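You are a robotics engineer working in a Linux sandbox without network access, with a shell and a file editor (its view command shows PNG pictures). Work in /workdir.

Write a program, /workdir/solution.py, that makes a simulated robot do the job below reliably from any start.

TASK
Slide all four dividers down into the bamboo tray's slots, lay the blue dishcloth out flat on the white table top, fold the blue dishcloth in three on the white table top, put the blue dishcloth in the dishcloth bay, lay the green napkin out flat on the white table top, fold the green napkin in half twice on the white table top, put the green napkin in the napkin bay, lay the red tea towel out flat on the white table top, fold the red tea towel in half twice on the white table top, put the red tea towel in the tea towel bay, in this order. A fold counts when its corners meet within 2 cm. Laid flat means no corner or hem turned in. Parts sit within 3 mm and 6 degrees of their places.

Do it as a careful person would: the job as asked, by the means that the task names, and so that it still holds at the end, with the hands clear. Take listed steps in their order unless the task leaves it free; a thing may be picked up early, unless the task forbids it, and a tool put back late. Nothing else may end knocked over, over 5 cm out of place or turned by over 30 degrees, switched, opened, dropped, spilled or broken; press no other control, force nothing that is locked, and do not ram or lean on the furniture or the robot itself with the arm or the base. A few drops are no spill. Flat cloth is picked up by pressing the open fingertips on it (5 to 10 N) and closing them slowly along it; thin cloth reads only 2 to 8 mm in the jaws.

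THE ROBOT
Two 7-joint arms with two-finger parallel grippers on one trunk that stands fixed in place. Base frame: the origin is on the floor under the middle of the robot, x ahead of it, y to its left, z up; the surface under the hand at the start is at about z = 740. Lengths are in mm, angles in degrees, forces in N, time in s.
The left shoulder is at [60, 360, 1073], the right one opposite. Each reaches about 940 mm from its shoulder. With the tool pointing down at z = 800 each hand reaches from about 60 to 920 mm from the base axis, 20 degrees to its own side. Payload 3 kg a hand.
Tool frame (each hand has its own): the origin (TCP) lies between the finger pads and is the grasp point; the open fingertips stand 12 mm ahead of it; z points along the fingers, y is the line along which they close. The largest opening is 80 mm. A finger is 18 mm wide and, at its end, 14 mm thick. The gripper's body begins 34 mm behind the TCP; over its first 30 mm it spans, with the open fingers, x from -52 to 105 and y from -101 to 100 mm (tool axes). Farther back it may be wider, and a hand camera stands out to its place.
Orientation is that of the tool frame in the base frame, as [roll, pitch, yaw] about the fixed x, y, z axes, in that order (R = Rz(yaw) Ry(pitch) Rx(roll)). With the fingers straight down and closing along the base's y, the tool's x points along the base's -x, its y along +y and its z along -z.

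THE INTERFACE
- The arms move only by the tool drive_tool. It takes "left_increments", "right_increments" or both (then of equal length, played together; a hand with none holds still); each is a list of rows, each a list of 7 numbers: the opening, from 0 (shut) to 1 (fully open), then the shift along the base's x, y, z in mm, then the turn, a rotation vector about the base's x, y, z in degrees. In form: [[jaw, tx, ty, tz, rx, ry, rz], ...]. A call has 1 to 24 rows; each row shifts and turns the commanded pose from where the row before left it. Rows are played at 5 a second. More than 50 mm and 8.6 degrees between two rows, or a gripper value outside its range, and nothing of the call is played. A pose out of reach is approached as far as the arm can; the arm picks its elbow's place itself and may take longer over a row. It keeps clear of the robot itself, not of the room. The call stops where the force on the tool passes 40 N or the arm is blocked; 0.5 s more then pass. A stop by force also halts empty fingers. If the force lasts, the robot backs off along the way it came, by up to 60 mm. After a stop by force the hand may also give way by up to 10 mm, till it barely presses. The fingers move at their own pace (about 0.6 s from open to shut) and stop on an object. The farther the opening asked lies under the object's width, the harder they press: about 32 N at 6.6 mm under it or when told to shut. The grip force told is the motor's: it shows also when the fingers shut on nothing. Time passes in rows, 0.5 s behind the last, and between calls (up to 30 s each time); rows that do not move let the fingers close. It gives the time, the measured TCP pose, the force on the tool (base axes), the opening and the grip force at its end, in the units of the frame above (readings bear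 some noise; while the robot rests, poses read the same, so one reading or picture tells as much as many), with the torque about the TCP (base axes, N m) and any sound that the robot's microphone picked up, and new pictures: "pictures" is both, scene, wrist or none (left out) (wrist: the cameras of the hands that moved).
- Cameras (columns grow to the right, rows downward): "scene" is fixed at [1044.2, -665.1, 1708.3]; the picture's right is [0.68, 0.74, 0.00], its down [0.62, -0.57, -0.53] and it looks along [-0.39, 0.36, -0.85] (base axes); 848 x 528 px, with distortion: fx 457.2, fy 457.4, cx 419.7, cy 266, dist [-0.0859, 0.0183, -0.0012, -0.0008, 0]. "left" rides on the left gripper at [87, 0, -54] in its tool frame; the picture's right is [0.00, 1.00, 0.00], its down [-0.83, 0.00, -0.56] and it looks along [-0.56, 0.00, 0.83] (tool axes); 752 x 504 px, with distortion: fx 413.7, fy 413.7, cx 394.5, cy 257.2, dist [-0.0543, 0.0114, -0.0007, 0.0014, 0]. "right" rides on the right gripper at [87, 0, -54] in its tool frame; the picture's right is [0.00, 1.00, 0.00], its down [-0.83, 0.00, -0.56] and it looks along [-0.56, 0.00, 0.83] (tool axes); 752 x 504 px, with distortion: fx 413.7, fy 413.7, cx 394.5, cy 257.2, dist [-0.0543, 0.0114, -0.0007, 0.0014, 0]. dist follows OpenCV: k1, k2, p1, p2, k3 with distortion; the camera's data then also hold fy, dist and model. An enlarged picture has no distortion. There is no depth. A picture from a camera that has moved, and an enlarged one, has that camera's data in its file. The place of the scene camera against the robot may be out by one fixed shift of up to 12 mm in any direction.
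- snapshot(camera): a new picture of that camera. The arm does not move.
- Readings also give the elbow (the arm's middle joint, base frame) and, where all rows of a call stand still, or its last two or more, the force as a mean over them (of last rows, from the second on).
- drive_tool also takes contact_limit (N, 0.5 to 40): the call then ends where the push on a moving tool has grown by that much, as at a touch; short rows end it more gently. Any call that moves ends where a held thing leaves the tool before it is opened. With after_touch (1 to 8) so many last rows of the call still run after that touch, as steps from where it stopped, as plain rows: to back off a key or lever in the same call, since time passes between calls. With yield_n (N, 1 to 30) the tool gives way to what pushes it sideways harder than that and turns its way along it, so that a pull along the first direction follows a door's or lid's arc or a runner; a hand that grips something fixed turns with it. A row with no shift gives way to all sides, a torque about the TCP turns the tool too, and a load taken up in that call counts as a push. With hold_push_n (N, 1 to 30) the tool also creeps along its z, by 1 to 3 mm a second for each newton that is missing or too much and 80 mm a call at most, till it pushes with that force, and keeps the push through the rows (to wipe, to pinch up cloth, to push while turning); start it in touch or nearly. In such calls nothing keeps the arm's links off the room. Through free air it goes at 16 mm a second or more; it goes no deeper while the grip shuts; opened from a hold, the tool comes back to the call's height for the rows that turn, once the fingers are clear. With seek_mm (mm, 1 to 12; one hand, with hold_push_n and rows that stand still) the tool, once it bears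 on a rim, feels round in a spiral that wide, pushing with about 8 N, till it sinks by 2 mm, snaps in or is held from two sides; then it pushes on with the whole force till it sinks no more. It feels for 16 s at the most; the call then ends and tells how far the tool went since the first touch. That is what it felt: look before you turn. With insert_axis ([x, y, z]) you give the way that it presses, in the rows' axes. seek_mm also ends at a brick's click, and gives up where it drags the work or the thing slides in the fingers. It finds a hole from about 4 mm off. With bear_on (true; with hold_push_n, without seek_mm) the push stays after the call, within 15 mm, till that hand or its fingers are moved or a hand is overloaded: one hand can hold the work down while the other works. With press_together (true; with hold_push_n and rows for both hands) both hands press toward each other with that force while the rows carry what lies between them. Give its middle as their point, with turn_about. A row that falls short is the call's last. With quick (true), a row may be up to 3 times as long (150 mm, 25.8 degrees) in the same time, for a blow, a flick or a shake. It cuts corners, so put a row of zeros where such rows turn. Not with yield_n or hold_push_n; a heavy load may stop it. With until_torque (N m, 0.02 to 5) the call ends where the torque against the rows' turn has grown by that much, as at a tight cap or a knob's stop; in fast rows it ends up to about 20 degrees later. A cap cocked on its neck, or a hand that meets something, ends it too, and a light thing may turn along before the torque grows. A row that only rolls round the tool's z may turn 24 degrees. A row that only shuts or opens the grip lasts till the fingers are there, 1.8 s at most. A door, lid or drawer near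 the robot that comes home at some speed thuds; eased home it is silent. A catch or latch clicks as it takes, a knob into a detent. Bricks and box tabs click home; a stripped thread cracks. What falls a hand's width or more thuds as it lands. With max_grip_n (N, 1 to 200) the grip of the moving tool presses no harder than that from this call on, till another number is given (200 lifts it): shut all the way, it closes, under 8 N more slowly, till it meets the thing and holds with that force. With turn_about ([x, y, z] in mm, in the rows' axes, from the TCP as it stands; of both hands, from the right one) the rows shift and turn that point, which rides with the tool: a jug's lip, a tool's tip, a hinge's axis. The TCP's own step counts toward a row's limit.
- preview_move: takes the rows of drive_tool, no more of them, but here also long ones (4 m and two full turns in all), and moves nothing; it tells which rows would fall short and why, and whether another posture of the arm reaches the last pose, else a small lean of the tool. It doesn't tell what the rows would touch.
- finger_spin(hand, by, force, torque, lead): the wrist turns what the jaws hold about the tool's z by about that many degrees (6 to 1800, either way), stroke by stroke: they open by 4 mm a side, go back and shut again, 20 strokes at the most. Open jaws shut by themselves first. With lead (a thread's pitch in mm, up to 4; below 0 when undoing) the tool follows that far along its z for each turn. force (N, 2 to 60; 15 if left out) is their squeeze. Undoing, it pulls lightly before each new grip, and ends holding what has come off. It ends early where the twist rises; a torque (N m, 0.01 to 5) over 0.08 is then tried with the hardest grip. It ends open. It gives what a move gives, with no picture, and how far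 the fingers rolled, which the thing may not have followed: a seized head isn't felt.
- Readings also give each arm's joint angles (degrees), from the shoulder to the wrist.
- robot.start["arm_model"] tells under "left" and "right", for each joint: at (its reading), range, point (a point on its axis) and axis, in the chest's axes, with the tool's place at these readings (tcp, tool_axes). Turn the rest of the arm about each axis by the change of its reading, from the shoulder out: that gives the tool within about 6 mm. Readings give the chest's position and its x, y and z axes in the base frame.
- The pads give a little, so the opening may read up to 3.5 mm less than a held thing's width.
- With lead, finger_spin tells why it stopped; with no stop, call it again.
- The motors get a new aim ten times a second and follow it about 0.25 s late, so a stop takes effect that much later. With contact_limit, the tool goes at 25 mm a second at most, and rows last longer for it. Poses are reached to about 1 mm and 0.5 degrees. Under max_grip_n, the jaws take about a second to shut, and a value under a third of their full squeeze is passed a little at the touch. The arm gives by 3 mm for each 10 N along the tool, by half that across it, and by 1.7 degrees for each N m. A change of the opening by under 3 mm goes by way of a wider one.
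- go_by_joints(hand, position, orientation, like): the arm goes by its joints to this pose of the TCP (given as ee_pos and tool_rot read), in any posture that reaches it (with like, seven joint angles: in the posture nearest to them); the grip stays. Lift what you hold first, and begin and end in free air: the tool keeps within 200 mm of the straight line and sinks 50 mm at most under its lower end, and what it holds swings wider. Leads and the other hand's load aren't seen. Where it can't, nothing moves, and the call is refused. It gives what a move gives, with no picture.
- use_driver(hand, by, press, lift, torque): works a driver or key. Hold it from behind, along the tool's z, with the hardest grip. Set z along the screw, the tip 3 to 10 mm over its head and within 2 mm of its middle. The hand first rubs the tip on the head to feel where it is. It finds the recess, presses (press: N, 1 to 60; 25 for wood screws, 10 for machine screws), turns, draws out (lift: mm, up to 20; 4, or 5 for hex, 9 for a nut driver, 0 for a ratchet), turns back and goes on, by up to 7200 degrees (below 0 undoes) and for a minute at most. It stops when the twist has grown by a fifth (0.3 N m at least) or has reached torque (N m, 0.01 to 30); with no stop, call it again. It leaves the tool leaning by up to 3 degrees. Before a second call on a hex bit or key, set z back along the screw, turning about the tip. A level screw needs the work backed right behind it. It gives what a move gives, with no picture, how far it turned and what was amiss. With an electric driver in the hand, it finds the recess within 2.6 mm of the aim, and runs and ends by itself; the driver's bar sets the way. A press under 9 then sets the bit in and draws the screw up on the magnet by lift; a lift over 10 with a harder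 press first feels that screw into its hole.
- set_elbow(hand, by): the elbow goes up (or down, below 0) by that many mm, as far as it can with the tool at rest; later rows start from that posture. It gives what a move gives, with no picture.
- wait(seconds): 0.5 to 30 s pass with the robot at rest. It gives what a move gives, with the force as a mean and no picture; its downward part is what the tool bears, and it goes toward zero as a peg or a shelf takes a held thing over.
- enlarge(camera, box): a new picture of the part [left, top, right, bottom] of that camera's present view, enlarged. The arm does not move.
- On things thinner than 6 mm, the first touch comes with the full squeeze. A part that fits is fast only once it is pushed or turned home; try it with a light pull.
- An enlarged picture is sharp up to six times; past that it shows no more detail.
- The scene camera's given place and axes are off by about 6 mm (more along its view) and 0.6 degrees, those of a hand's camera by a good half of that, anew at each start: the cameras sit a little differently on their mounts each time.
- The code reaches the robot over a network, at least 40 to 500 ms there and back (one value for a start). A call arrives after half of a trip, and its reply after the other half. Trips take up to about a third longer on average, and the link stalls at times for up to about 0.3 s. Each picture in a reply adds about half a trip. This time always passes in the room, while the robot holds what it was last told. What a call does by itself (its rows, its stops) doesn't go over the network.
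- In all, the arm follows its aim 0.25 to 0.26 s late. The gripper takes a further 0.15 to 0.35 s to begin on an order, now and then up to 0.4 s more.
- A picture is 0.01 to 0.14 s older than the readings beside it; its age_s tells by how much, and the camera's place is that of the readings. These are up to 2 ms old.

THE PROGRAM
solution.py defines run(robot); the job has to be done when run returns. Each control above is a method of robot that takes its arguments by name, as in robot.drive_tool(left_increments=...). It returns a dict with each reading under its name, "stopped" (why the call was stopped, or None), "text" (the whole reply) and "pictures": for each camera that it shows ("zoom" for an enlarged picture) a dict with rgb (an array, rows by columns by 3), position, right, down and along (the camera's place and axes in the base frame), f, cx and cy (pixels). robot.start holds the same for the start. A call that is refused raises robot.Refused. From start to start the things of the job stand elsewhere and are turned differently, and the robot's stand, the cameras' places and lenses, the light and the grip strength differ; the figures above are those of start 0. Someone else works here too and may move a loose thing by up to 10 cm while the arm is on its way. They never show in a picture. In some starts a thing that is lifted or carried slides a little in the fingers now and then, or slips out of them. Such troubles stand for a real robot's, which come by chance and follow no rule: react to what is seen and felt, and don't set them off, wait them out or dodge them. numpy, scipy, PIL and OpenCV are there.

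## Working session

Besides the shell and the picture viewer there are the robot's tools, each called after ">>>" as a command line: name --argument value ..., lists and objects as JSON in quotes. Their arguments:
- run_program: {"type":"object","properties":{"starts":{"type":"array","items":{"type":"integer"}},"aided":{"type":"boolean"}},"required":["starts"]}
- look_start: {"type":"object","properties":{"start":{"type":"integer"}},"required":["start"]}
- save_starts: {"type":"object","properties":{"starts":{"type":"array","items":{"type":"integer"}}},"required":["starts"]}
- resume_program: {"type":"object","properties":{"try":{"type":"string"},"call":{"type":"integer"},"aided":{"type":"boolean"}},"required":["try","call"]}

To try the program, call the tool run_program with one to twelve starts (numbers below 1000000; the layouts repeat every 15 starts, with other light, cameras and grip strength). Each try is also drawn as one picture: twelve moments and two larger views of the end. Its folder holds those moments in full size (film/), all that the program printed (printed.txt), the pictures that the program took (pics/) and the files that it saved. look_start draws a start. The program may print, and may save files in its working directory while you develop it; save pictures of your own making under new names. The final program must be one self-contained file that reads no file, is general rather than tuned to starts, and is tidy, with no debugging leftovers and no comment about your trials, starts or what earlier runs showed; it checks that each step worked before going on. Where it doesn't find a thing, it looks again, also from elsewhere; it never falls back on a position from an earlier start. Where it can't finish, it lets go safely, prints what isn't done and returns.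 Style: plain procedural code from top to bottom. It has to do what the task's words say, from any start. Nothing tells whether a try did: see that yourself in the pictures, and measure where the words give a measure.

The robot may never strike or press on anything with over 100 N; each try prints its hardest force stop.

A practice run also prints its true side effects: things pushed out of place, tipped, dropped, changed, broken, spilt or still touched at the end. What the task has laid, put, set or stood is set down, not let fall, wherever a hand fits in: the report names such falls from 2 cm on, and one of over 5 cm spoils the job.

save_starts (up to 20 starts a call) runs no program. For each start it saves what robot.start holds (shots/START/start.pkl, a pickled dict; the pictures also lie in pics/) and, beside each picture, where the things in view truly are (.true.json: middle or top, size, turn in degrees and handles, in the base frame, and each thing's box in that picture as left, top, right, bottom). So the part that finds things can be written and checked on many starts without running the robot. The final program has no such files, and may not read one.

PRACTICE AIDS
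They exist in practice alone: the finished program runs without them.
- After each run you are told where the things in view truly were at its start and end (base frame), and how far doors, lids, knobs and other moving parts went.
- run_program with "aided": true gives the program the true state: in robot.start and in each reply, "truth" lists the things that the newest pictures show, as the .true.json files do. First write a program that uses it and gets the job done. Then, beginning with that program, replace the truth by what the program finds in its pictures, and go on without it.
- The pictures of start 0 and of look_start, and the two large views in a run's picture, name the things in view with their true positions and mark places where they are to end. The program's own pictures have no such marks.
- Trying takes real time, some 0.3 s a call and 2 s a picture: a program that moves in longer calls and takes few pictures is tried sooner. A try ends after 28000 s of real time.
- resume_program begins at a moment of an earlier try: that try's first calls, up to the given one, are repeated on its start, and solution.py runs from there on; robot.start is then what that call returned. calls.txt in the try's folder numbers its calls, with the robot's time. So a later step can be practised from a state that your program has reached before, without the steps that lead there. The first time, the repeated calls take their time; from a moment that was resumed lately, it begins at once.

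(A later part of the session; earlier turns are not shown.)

```bash
cd /workdir && cat tmp/fs.py; for d in runs/041_start*; do awk -v k=${d: -3} '/CLOTH green/{g=1} /CLOTH red/{g=0} g && /(flat > |once > |folded > |ridge|NOT|\] down|pushed|pinch \{.left.: \[5[0-9])/{print k, $0}' $d/notes.txt; done | sed -E 's/area [0-9]* at \[[^]]*\]//; s/shot //; s/the force on the tool passed its limit//' | cut -c1-150
```

```text
"""Close-ups of the shots whose tag matches a pattern."""
import sys,glob,re,cv2,numpy as np,os
ims=[]
for d in sorted(glob.glob('runs/%s_start*'%sys.argv[1])):
    for l in open(d+'/notes.txt'):
        m=re.search(r'shot (\d+) (%s) area \d+ at \[.*?\] \[(.*?)\] \[(.*?)\]'%sys.argv[2],l)
        if not m: continue
        f=d+'/c%02dt.png'%int(m[1])
        if not os.path.exists(f): f=d+'/f%02d.png'%int(m[1])
        im=cv2.resize(cv2.imread(f),(450,302),interpolation=cv2.INTER_AREA)
        g=m.groups()
        cv2.putText(im,'%s #%s %s %s'%(d[-3:],m[1],np.array(g[-2].split(),float).round().astype(int),np.array(g[-1].split(),float).round().astype(int)),(3,15),0,0.5,(255,0,0),2)
        ims.append(im)
o=int(sys.argv[3]) if len(sys.argv)>3 else 0
print(len(ims)); ims=ims[o:o+20]
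while len(ims)%4: ims.append(ims[0]*0)
cv2.imwrite('tmp/m.png',np.vstack([np.hstack(ims[i:i+4]) for i in range(0,len(ims),4)]))
204 [433 1056] down [[1.9, [0.9, -0.6, -0.3]], [2.0, [-0.3, 1.2, -0.2]]] 
204 [436 1063] 34 flat > folded once  [250.5 125.5 252.4 121.3] [4.1 3.8]
204 [441 1077] pinch {'left': [50, 754.8, 4.1]}
204 [444 1094] ridge 30 [3.7, 3.3] [-1.1  0.6 26.2] [ 0.2 -0.4 19.7] None
204 [447 1107] down [[3.7, [0.6, 0.1, 1.9]], [4.2, [-1.8, -0.3, 4.2]]] 
204 [450 1114] 35 folded once > folded  [131.9 124.  129.4 124.8] [2.  2.2]
204 [458 1134] pushed 756.8 10.7 None
204 [463 1150] 36 folded > in its bay  [124.5 125.9 125.1 130.7] [3.9 4.6]
205 [229 522] down [[1.9, [1.0, -0.3, 0.8]], [1.6, [0.0, 0.2, 0.1]]] 
205 [232 528] 15 flat > folded once  [123.4 255.5 124.7 249.1] [12.  15.7]
205 [237 537] pinch {'left': [50, 754.9, 2.9]}
205 [240 558] ridge 30 [2.7, 3.2] [-0.5  1.1 25.7] [ 1.2  0.3 19.6] None
205 [243 570] down [[2.8, [0.8, 0.1, -0.1]], [3.8, [-1.4, 0.2, 5.5]]] 
205 [246 576] 16 folded once > folded  [133.1 125.5 129.3 129.3] [4.3 6. ]
205 [253 594] pushed 754.9 4.5 None
205 [258 610] 17 folded > crumpled  [122.  125.2 146.6 131.5] [16.4 21.6]
205 [348 828] down [[1.9, [0.5, -0.1, -0.5]], [2.1, [0.4, -0.1, 0.8]]] 
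205 [351 834] 26 flat > folded once  [258.1 118.5 248.7 121.9] [8.  5.9]
205 [356 843] pinch {'left': [50, 754.8, 1.8]}
205 [359 850] 27 folded once > folded once  [254.9 122.3 252.6 125.9] [4.1 4.4]
205 [364 863] pinch {'left': [54, 754.6, 3.1]}
205 [367 873] ridge 30 [2.8, 2.8] [-0.6  0.5 26.6] [-0.1 -0.  19.8] None
205 [370 886] down [[2.9, [-0.1, 0.7, 0.8]], [2.8, [0.1, -0.3, 0.3]]] 
205 [373 892] 28 folded once > folded  [138.7 121.8 132.5 128.3] [4.3 6.6]
205 [382 912] pushed 755.4 1.6 None
205 [387 929] 29 folded > in its bay  [117.2 127.7 128.3 142.8] [6.  8.3]
206 [337 760] down [[2.0, [0.1, 0.4, 0.3]], [1.8, [-0.1, -0.6, 0.5]]] 
206 [340 765] 22 flat > folded once  [125.1 253.7 121.7 249.3] [5.6 3.8]
206 [345 778] pinch {'left': [50, 754.8, 4.0]}
206 [348 788] ridge 30 [3.6, 3.4] [-1.3  0.7 25.8] [-0.3 -1.1 20.4] None
206 [351 798] NOT DOWN [[0.1, [0.5, 0.6, -1.0]], [2.4, [-6.5, -1.2, 3.8]]] stopped in row 16 (right hand):  at 50 N (the readin
206 [357 811] 23 folded once > folded  [128.3 124.6 126.2 135.3] [6.5 7.5]
206 [364 828] pushed 754.7 7.9 None
206 [369 845] 24 folded > crumpled  [118.4 122.9 158.4 137.9] [25.2 32.4]
206 [477 1102] down [[2.0, [0.4, -0.2, 0.2]], [2.3, [0.9, 0.0, 0.8]]] 
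206 [480 1107] 34 flat > folded once  [125.6 251.5 123.6 249.5] [4.  3.2]
206 [485 1116] pinch {'left': [50, 754.8, 2.3]}
206 [488 1126] ridge 30 [2.3, 3.3] [-1.7  1.  25.4] [-0.2  0.3 20.2] None
206 [491 1138] down [[2.3, [0.5, -0.8, 1.0]], [3.0, [0.1, 0.1, -0.1]]] 
206 [494 1144] 35 folded once > crumpled  [149.2 116.  127.6 158. ] [24.1 36.1]
206 [581 1350] down [[1.8, [0.4, 0.4, -0.1]], [2.0, [-0.4, -0.1, 1.3]]] 
206 [584 1355] 43 flat > folded once  [126.4 251.  121.  248.5] [5.4 2.9]
206 [589 1364] pinch {'left': [50, 754.8, 2.5]}
206 [592 1377] ridge 30 [2.4, 3.1] [-0.7  0.7 26.9] [-0.8  0.7 21. ] None
206 [595 1386] NOT DOWN [[2.6, [-0.2, -1.2, -1.0]], [1.6, [0.7, -0.9, 0.4]]] stopped in row 17 (right hand):  at 47 N (the readin
206 [603 1397] 44 folded once > crumpled  [ 85.9 129.7 112.8 128.2] [ 7.7 14.6]
206 [759 1749] down [[1.8, [0.1, 0.0, -0.8]], [2.2, [-0.5, -0.1, 0.3]]] 
206 [762 1754] 60 flat > folded once  [256.3 121.8 254.3 125. ] [5.2 6.8]
206 [767 1763] pinch {'left': [50, 755.0, 2.7]}
206 [770 1778] ridge 30 [2.7, 3.4] [-1.3 -0.2 25.4] [ 1.1 -1.  19.3] None
206 [773 1790] down [[2.7, [0.1, -0.3, 0.7]], [3.4, [0.6, 0.7, 0.9]]] 
206 [776 1796] 61 folded once > folded  [130.6 125.3 129.4 140.1] [11.4 12.8]
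206 [783 1812] pushed 754.8 4.1 None
206 [788 1828] 62 folded > in its bay  [125.5 128.2 134.4 124.2] [3.9 6.8]
208 [341 792] down [[2.3, [0.4, 0.4, 0.6]], [2.3, [-0.1, 0.3, -0.2]]] 
208 [344 797] 22 flat > folded once  [256.8 125.5 255.  125.7] [5.8 7.1]
208 [349 806] pinch {'left': [50, 754.9, 2.1]}
208 [352 813] 23 folded once > folded once  [259.5 125.5 249.6 124.7] [2.6 4.3]
208 [357 823] pinch {'left': [54, 755.0, 3.0]}
208 [360 838] ridge 30 [3.0, 2.6] [-0.9  0.2 26.3] [-0.6 -1.  19.6] None
208 [363 850] down [[2.7, [-0.7, -0.7, 1.7]], [2.8, [-0.1, 0.6, -0.1]]] 
208 [366 856] 24 folded once > crumpled  [142.7 122.8 127.  134.8] [6.2 8.5]
208 [418 998] down [[1.8, [0.5, -0.4, -0.6]], [2.1, [0.3, 1.0, 1.7]]] 
208 [421 1004] 30 flat > folded once  [267.3 108.8 250.9 120.7] [14.2 15.9]
208 [426 1018] pinch {'left': [50, 754.8, 7.6]}
208 [429 1028] ridge 30 [7.0, 2.0] [-1.3  0.6 26.3] [-0.7  0.5 19.7] None
208 [432 1039] down [[2.1, [-1.0, 0.7, 0.4]], [2.0, [-0.1, -0.4, 0.4]]] 
208 [435 1045] 31 folded once > crumpled  [131.3 178.  134.4 175.7] [24.4 31.2]
208 [509 1224] down [[2.5, [0.5, 0.0, 1.3]], [2.3, [-0.4, -0.2, 0.5]]] 
208 [512 1230] 39 flat > folded once  [260.7 125.7 255.8 126.4] [7.4 8.2]
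208 [517 1241] pinch {'left': [50, 754.8, 2.7]}
208 [520 1256] ridge 30 [2.7, 3.0] [-0.9 -0.1 26.3] [-0.3  0.1 20. ] None
208 [523 1268] down [[2.9, [0.5, 1.5, -0.1]], [3.0, [-0.2, 0.4, 1.4]]] 
208 [526 1274] 40 folded once > folded  [139.  123.3 131.8 127.4] [5.1 7.2]
208 [534 1293] pushed 755.3 3.1 None
208 [539 1310] 41 folded > in its bay  [123.8 124.  128.2 134.2] [5.  6.9]
209 [475 1176] down [[2.1, [-0.2, 0.3, 0.9]], [1.9, [0.2, 0.3, -0.3]]] 
209 [478 1182] 23 flat > folded once  [121.6 254.3 124.7 256. ] [6.5 8.8]
209 [483 1194] pinch {'left': [50, 754.7, 2.3]}
209 [486 1214] ridge 30 [2.3, 3.1] [-1.4  0.1 25.7] [-1.7 -0.8 20.4] None
209 [489 1227] down [[2.3, [-0.6, -1.1, 0.7]], [3.1, [-0.5, 0.2, 1.3]]] 
209 [492 1233] 24 folded once > crumpled  [140.2 123.1 130.5 130.4] [5.1 7.8]
211 [255 635] down [[1.7, [-1.9, -1.3, 1.6]], [1.9, [1.4, 1.4, 0.1]]] 
211 [258 642] 16 flat > folded once  [251.5 126.8 259.1 125.9] [6.8 9.9]
211 [263 655] pinch {'left': [50, 754.7, 1.9]}
211 [266 664] 17 folded once > folded once  [256.2 123.2 251.9 126.1] [3.6 5. ]
211 [271 681] pinch {'left': [54, 754.8, 3.3]}
211 [274 701] ridge 30 [3.3, 3.4] [-1.1  0.8 24.9] [-0.2  0.5 20.2] None
211 [277 713] down [[3.2, [-0.8, -0.7, 0.2]], [2.9, [0.5, -1.2, 0.3]]] 
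211 [280 720] 18 folded once > crumpled  [140.6 123.9 130.7 132.8] [7.5 9.4]
211 [341 891] 25 flat > crumpled  [251.2 249.  222.2 252. ] [6.8 6.5]
211 [371 971] down [[1.9, [-1.4, -1.1, 0.3]], [1.5, [0.5, 1.1, 0.3]]] 
211 [374 978] 29 flat > folded once  [128.1 267.6 120.  247.6] [10.7 15.8]
211 [379 990] pinch {'left': [50, 754.8, 1.9]}
211 [382 999] 30 folded once > folded once  [124.4 267.6 122.6 250.5] [14. 17.]
211 [387 1012] pinch {'left': [54, 754.7, 1.6]}
211 [390 1021] 31 folded once > folded once  [122.9 266.3 124.2 248.2] [12.5 14.3]
211 [395 1038] pinch {'left': [58, 754.8, 2.6]}
211 [398 1050] ridge 30 [2.6, 2.1] [-0.4  0.8 25.4] [ 0.3  1.9 19.9] None
211 [401 1062] down [[2.5, [-0.7, 0.1, 0.4]], [2.0, [0.2, -0.3, -0.1]]] 
211 [404 1069] 32 folded once > crumpled  [149.6 122.2 129.7 133.6] [7.2 9.2]
211 [479 1265] 40 flat > flat  [250.9 252.8 251.  251.4] [5.3 5.7]
211 [487 1286] down [[2.0, [0.4, -0.1, 0.5]], [2.0, [-0.3, 0.7, 0.9]]] 
211 [490 1292] 41 flat > folded once  [258.4 124.3 257.3 125.3] [3.  3.1]
211 [495 1304] pinch {'left': [50, 754.9, 2.6]}
211 [498 1321] ridge 30 [2.6, 2.9] [-0.8  0.8 25.4] [-0.3 -0.2 20.8] None
211 [501 1332] NOT DOWN [[2.6, [0.3, -0.1, -0.5]], [2.1, [-9.2, 0.6, 1.1]]] stopped in row 15 (right hand):  at 49 N (the readin
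211 [507 1344] 42 folded once > folded  [101.6 130.9 105.9 133.9] [ 9.4 11.9]
211 [514 1363] pushed 757.6 1.9 None
211 [519 1381] 43 folded > crumpled  [123.8 125.2 132.7 145.9] [23.7 34.3]
211 [678 1875] down [[2.1, [0.4, 0.3, 0.4]], [2.1, [0.3, -0.5, 0.4]]] 
211 [681 1882] 62 flat > folded once  [259.4 131.5 248.1 117.2] [7.2 9.9]
211 [686 1895] pinch {'left': [50, 754.5, 2.3]}
211 [689 1911] ridge 30 [2.4, 2.4] [-0.7  0.9 25.9] [ 0.3  0.4 19.5] None
211 [692 1924] down [[2.4, [0.4, 0.0, 2.1]], [2.4, [0.5, 0.3, 0.5]]] 
211 [695 1930] 63 folded once > crumpled  [143.4 122.3 127.7 127.5] [ 6.9 10.3]
212 [349 776] down [[2.4, [-0.2, 0.0, -0.5]], [2.0, [-0.6, -0.6, -0.2]]] 
212 [352 782] 18 flat > folded once  [252.3 125.8 257.5 128.2] [2.5 3.1]
212 [357 793] pinch {'left': [50, 754.8, 3.0]}
212 [360 804] ridge 30 [3.0, 3.0] [-1.6  0.5 25.7] [ 0.9  0.1 19.8] None
212 [363 812] NOT DOWN [[2.9, [-0.6, -0.2, 0.2]], [2.8, [0.1, -0.2, -0.3]]] stopped in row 3 (left hand): the arm was blocked (arm near the other arm)
212 [369 824] 19 folded once > folded  [136.3 125.7 130.3 130.6] [4.4 7.1]
212 [377 840] pushed 754.8 4.3 None
212 [382 856] 20 folded > in its bay  [128.3 125.4 126.9 127.5] [2.2 3.4]
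213 [469 1111] down [[2.0, [-0.2, 0.1, 0.1]], [2.0, [-0.3, -0.5, 0.7]]] 
213 [472 1117] 33 flat > folded once  [125.2 257.4 126.1 254.2] [5.1 8.2]
213 [477 1130] pinch {'left': [50, 754.6, 4.9]}
213 [480 1142] ridge 30 [2.8, 3.0] [-0.9  1.7 25.4] [-0.3  0.3 19.8] None
213 [483 1154] down [[2.8, [1.0, -0.4, -0.3]], [3.0, [-0.1, 0.3, 0.3]]] 
213 [486 1161] 34 folded once > crumpled  [143.9 123.8 128.7 125.4] [7.7 9.7]
213 [547 1326] down [[1.6, [-0.4, -1.0, -0.2]], [2.1, [-0.2, 0.0, -0.1]]] 
213 [550 1334] 41 flat > folded once  [233.  126.5 251.3 123.7] [ 8.7 12.8]
213 [555 1343] pinch {'left': [50, 754.8, 3.1]}
213 [558 1354] ridge 30 [3.0, 2.9] [-2.4  0.4 25.6] [ 0.7 -0.1 21.6] None
213 [561 1365] down [[3.0, [0.0, -0.1, -0.7]], [2.9, [-0.8, -0.2, 0.8]]] 
213 [564 1372] 42 folded once > crumpled  [146.  121.8 124.2 131.7] [6.9 7.7]
213 [635 1551] down [[2.1, [0.0, -0.3, 0.4]], [2.0, [0.7, 1.4, 0.5]]] 
213 [638 1557] 49 flat > folded once  [255.5 132.8 247.4 107.1] [ 8.6 10.3]
213 [643 1567] pinch {'left': [50, 755.0, 2.2]}
213 [646 1578] ridge 30 [2.2, 2.3] [-1.6 -0.1 25.4] [-0.4 -1.1 19.1] None
213 [649 1588] down [[2.1, [-0.1, -0.3, 0.1]], [2.3, [-1.6, 0.4, 0.1]]] 
213 [652 1594] 50 folded once > crumpled  [116.  103.4 266.9 239. ] [ 35. 113.]
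214 [300 668] down [[2.6, [0.4, 0.3, 0.4]], [2.1, [0.0, 0.0, 1.2]]] 
214 [303 674] 18 flat > folded once  [125.  257.5 127.1 255.9] [4.3 5.6]
214 [308 683] pinch {'left': [50, 754.8, 2.8]}
214 [311 695] ridge 30 [2.8, 3.4] [-1.2  0.  26.5] [-0.8 -0.6 19.2] None
214 [314 707] down [[2.7, [-0.6, 0.6, -0.5]], [2.7, [-0.3, 0.0, 1.3]]] 
214 [317 713] 19 folded once > folded  [130.3 122.4 131.3 126.5] [2.8 4. ]
214 [325 730] pushed 762.3 4.7 None
214 [330 746] 20 folded > in its bay  [122.7 121.6 129.7 131.9] [6.5 8.7]
215 [294 631] down [[2.0, [0.4, -0.3, -0.1]], [1.9, [0.7, 0.4, 0.8]]] 
215 [297 636] 19 flat > folded once  [254.2 126.4 250.2 122.6] [4.6 7.1]
215 [302 645] pinch {'left': [50, 754.8, 3.0]}
215 [305 658] ridge 30 [3.0, 3.4] [-0.9  1.4 26.3] [ 0.9  0.1 20.5] None
215 [308 669] down [[2.6, [0.5, -1.0, -0.2]], [4.8, [-1.3, 0.6, 4.6]]] 
215 [311 675] 20 folded once > folded  [130.  125.  131.2 126.1] [2.3 2.9]
215 [318 692] pushed 756.6 3.4 None
215 [323 708] 21 folded > in its bay  [116.7 123.6 135.3 128.5] [6.9 8.9]
```

```bash
cd /workdir && cat src/h_folding.py
```

```text
# ---------------------------------------------------------------- folding a cloth and putting it in its bay

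FARTHEST_BAY = 735.0
PUSH_GAP = 40.0


def bay_place(name, inward=TRAY_WIDTH / 2, z=TABLE):
    """A point on the middle line of the cloth's bay, this far in from the outside of the tray's left wall."""
    return placed(state["tray"], [BAYS[name][0] * state["way round"], TRAY_WIDTH / 2 - inward, z - TABLE])


def first_fold_grip(name, outline):
    """The poses for pinching a flat cloth to fold it along its long sides; None where it lies badly for that."""
    corners, (short, long) = quadrangle_of(outline), CLOTHS[name]["sides"]
    if CLOTHS[name]["thirds"]:
        return grip_across(corners, 2 / 3) if abs(axis_from(*corners[[0, 3]]) - 90) < 25 else None
    turned = [np.roll(corners, k, 0) for k in (0, 1, -1)]
    grips = [grip_across(c, 1 / 2 + 5 / short) for c in turned if side_lengths(c)[3] > long - 30]
    return next((grip for grip in grips if grip), None)


def fold_in_three(name, outline, gap):
    """Carry the line two thirds of the way in over to the near hem, so that the cloth lies in three layers."""
    line = take_across(first_fold_grip(name, outline), gap, 8)
    if line:
        span, middle, axis = line
        third = CLOTHS[name]["sides"][0] / 3
        radius = third - gap / 2
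        arc = ((15 - third, 18), (-0.4 * radius, 0.7 * radius), (0.3 * radius, 0.75 * radius), (0.75 * radius, 0.5 * radius), (radius - 3, 13))
        lay_crease(gap, axis + 90, *[hold(span, middle + (third + s) * heading(axis + 90), height, axis, speed=80) for s, height in arc])
    state["facing"] = 90
    return middle_of(outline)


def lay_crease(gap, outward, *ways):
    """Carry the pinched crease along the waypoints and undo the pinch; a cloth that doesn't get there is just set down."""
    if bring(*ways):
        note("down", [(opening(h), state["reply"][h + "_force"]) for h in HANDS], (state["reply"]["stopped"] or "")[:60])
        release(HANDS, outward, gap)
    else:
        note("NOT DOWN", [(opening(h), state["reply"][h + "_force"]) for h in HANDS], (state["reply"]["stopped"] or "")[:90])
        set_down_cloth()


def fold_once(name, outline, gap):
    """Lift the cloth by its middle line till both halves hang, and draw them down on the table, crease first.

    The strip is laid aslant, so that both hands fit at its middle."""
    short, long = CLOTHS[name]["sides"]
    place, back = work_place(600 + long / 6, 10), heading(-45)
    line = take_across(first_fold_grip(name, outline), gap, 8)
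    if line:
        span, middle, axis = line
        free, crease = (short - gap) / 2, place - (short / 4 - gap / 2) * back
        start = crease + (free + 45) * back
        bring(*swing(span, (middle, free + 25, axis), (start, free + 25, 45), speed=130), hold(span, start, free + 15, 45, rows=4))
        path = ((free + 20, free - 10), (free / 2 + 32, free / 2 + 5), (40, 25), (0, 8))
        lay_crease(gap, 135, *[hold(span, crease + s * back, height, 45, speed=120) for s, height in path])
    return place


def take_ridge(outline, gap, least):
    """Take a strip across its middle, with both of its layers in both hands; a pinch thinner than least is undone.

    The left hand pinches the crease and raises a ridge from there; the right one shuts on that ridge at the open side.
    Gives the span, the middle and the axis of the line between the hands, or None."""
    corners = seen_along(quadrangle_of(outline), 45)
    right, left = at(corners[:2].mean(0), TABLE), at(corners[2:].mean(0), TABLE)
    axis = axis_from(right, left)
    left = at(outline[np.linalg.norm(outline - left, axis=1).argmin()], TABLE)
    crease, hem = left - 5 * heading(axis), left - 104 * heading(axis)
    R = leaning("left", crease, axis - 180, 8)
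    if R is None:
        return None
    if not pinch({"left": (crease, R)}, {"left": gap}, 8) or opening("left") < least:
        unpinch(["left"], gap)
        return None
    astride = tool(axis, 22, axis)
    unwind("right")
    go(carry("right", over(hem - 60 * heading(axis), astride, 90), astride, jaw=80, speed=450),
       carry("right", over(hem, astride, 8), astride, speed=150))
    watch("ridge 0", 0)
    for height in (30, 42, 56):
        R = tool(axis - 180, 8 + 0.45 * height, axis - 180)
        go(carry("left", over(crease, R, height), R, speed=50))
        watch("ridge %d" % height, 0)
        go(way("right", jaw=13, rows=6), carry("right", over(hem, astride, height - 10), astride, rows=3), way("right", jaw=0, rows=3))
        note("ridge", height, [opening(h) for h in HANDS], fingertips("left") - crease, fingertips("right") - hem, state["reply"]["stopped"])
        watch("shut", 0)
        if both_hold():
            return np.linalg.norm(fingertips("left") - fingertips("right")), (crease + hem) / 2, axis
        go(way("right", jaw=80), carry("right", over(hem, astride, 8), astride))
    set_down_cloth()
    return None


def fold_again(name, outline, gap, least):
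    """Lift the strip by its middle, and draw both halves over the table's near edge, which lays them on one another.

    The right hand has more cloth in its jaws, so it stays a little behind, which keeps the crease square to the pull."""
    edge, long = state["edge"], CLOTHS[name]["sides"][1]
    crease = np.clip(bay_place(name)[0], edge + long / 2 + 50, FARTHEST_BAY - 15)
    line = take_ridge(outline, gap, least)
    if line:
        span, middle, axis = line
        top = (long - gap) / 2 + 25
        path = ((edge - 35, 9, 100), (edge + 25, 8, 60), (edge + 60, 10, 130), (crease, 9, 130))
        if (bring(*swing(span, (middle, top, axis), (work_place(580), top, 90), speed=130))
                and bring(*[hold(span, work_place(edge - 115), height, 90, speed=200) for height in (top, 10)])):
            lay_crease(gap, 0, *[hold(span, work_place(x), height, 85, speed=speed) for x, height, speed in path])
        else:
            note("NOT AT THE BRINK", [opening(h) for h in HANDS], (state["reply"]["stopped"] or "")[:90])
            set_down_cloth()
    state["facing"] = 180
    return work_place(crease - long / 4)


def take_crease(edge, inward):
    """Pinch a folded cloth at the middle of its last crease: the inner finger rests on it, and the outer one pushes it up."""
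    if press_on({"right": (edge + 12 * heading(inward), tool(inward - 90))}, {"right": PUSH_GAP}, 3):
        steps = ((0, PUSH_GAP - 5, 1), (14, 0, 7), (16, 0, 1), (16, 0, 2))
        go(*[way("right", aim("right")[0] + shift * heading(inward), jaw=jaw, rows=rows) for shift, jaw, rows in steps], hold_push_n=3)
    note("pushed", position("right")[2], opening("right"), state["reply"]["stopped"])
    return has_cloth("right")


def tow(name, inward, trail):
    """Tow the held cloth over the table and the tray's wall into its bay.

    The hand turns as the cloth trails behind it, and swings wide to bring the tail in line with the bay."""
    p, R, _ = aim("right")
    offset, tail = yaw_and_swing("right", R)[0] - inward, at(p, TABLE) + trail * heading(inward)
    end, across = TRAY_WIDTH / 2 + 0.45 * trail + 5, heading(state["tray"][3])
    depths, heights = (-100, -25, 30, 0.6 * end, end - 25, end), (p[2] - TABLE + 16, 90, 90, 63, 38, 24)
    ways, p = [way("right", p + 12 * UP, speed=60)], at(p, TABLE)
    depth = TRAY_WIDTH / 2 - own_axes(state["tray"], p)[1]
    while depth < end - 1:
        wide = np.clip(0.6 * (bay_place(name) - tail) @ across, -45, 45) * np.clip(-depth / 120, 0, 1)
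        p = p + min(23, end - depth) * unit(bay_place(name, depth + 60) + wide * across - p)
        depth, tail = TRAY_WIDTH / 2 - own_axes(state["tray"], p)[1], p + trail * unit(tail - p)
        ways.append(way("right", p + np.interp(depth, depths, heights) * UP, tool(bearing(tail - p) + offset), speed=120))
    go(*ways)
    state["facing"] = yaw_and_swing("right", orientation("right"))[0] - offset
    watch("towed", 70)


def put_in_bay(name, near):
    """Bring the bay within reach, and tow the folded cloth into it."""
    if locate_tray() is not None and bay_place(name)[0] > FARTHEST_BAY + 10:
        slide_tray(state["tray"] - [bay_place(name)[0] - FARTHEST_BAY, 0, 0, 0, 0, 0])
        locate_tray()
    outline, _ = find_cloth(name, near, 380)
    if outline is None:
        return
    corners = seen_along(quadrangle_of(outline), state["facing"])
    edge, tail = at(corners[[0, 3]].mean(0), TABLE), at(corners[[1, 2]].mean(0), TABLE)
    inward, length = bearing(tail - edge) % 360, np.linalg.norm(tail - edge)
    if CLOTHS[name]["thirds"]:
        if pinch({"right": (edge + 20 * heading(inward), tool(inward))}, {"right": 80}, 9):
            tow(name, inward, length - 20)
        let_go(["right"], 50)
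    else:
        if take_crease(edge, inward):
            tow(name, inward, length - 30)
        release(["right"], state["facing"] - 180, PUSH_GAP)


def fits_size(outline, size, room):
    """Whether an outline is a rectangle of this width and length, neither of which it passes by more than its room."""
    corners, room = quadrangle_of(outline), np.resize(room, 4)
    misfits = [np.roll(side_lengths(corners), k) - np.resize(size, 4) for k in (0, 1)]
    return any(m.min() > -1.4 * room.max() and (m < room).all() for m in misfits) and max(departure(outline, corners)) < room.max()


def stage_of(name, outline, room):
    """How far a cloth has come, as far as its outline tells; room is how far the layers of a fold may stand out."""
    short, long = CLOTHS[name]["sides"]
    folded = (short / 3, long) if CLOTHS[name]["thirds"] else (short / 2, long / 2)
    if inside_tray(outline).any():
        in_bay = (np.abs((outline - bay_place(name)) @ axes_of(state["tray"]))[:, :2] < [BAYS[name][1] / 2 + 8, 156]).all()
        return "in its bay" if in_bay and fits_size(outline, folded, room + 5) else "crumpled"
    if fits_size(outline, folded, room):
        return "folded"
    if fits_size(outline, (short / 2, long), (room / 2 + 1, room + 5)):
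        return "folded once"
    return "flat" if is_flat(name, outline) else "crumpled"


def put_away(name):
    """Lay a cloth flat, fold it and put it in its bay. A step that fails is repeated; a spoilt fold is begun anew."""
    stages = ["crumpled", "flat"] + ["folded once"] * (not CLOTHS[name]["thirds"]) + ["folded", "in its bay"]
    stage, near, repeats, setbacks = "crumpled", work_place(700, 250), 0, 0
    while stage != "in its bay":
        if stage == "crumpled":
            outline = lay_out_flat(name, near, setbacks > 0)
        else:
            if stage == "folded":
                put_in_bay(name, near)
                near = bay_place(name)
            elif stage == "folded once":
                near = fold_again(name, outline, 50 + 4 * repeats, CLOTHS[name]["double"] * (repeats < 2))
            elif CLOTHS[name]["thirds"]:
                near = fold_in_three(name, outline, CLOTHS[name]["gap"] + 5 * repeats)
            else:
                near = fold_once(name, outline, CLOTHS[name]["gap"] + 5 * repeats)
            outline, _ = find_cloth(name, near, 400)
        if outline is None:
            break
        shown, near = stage_of(name, outline, min(14 + setbacks, 20)), middle_of(outline)
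        shot("%s > %s" % (stage, shown), outline, marks=quadrangle_of(outline), fold=True)
        if shown == stages[stages.index(stage) + 1]:
            stage, repeats = shown, 0
        elif shown == stage and repeats < 2:
            repeats += 1
        else:
            stage, repeats, setbacks = "crumpled", 0, setbacks + 1
    return stage
```

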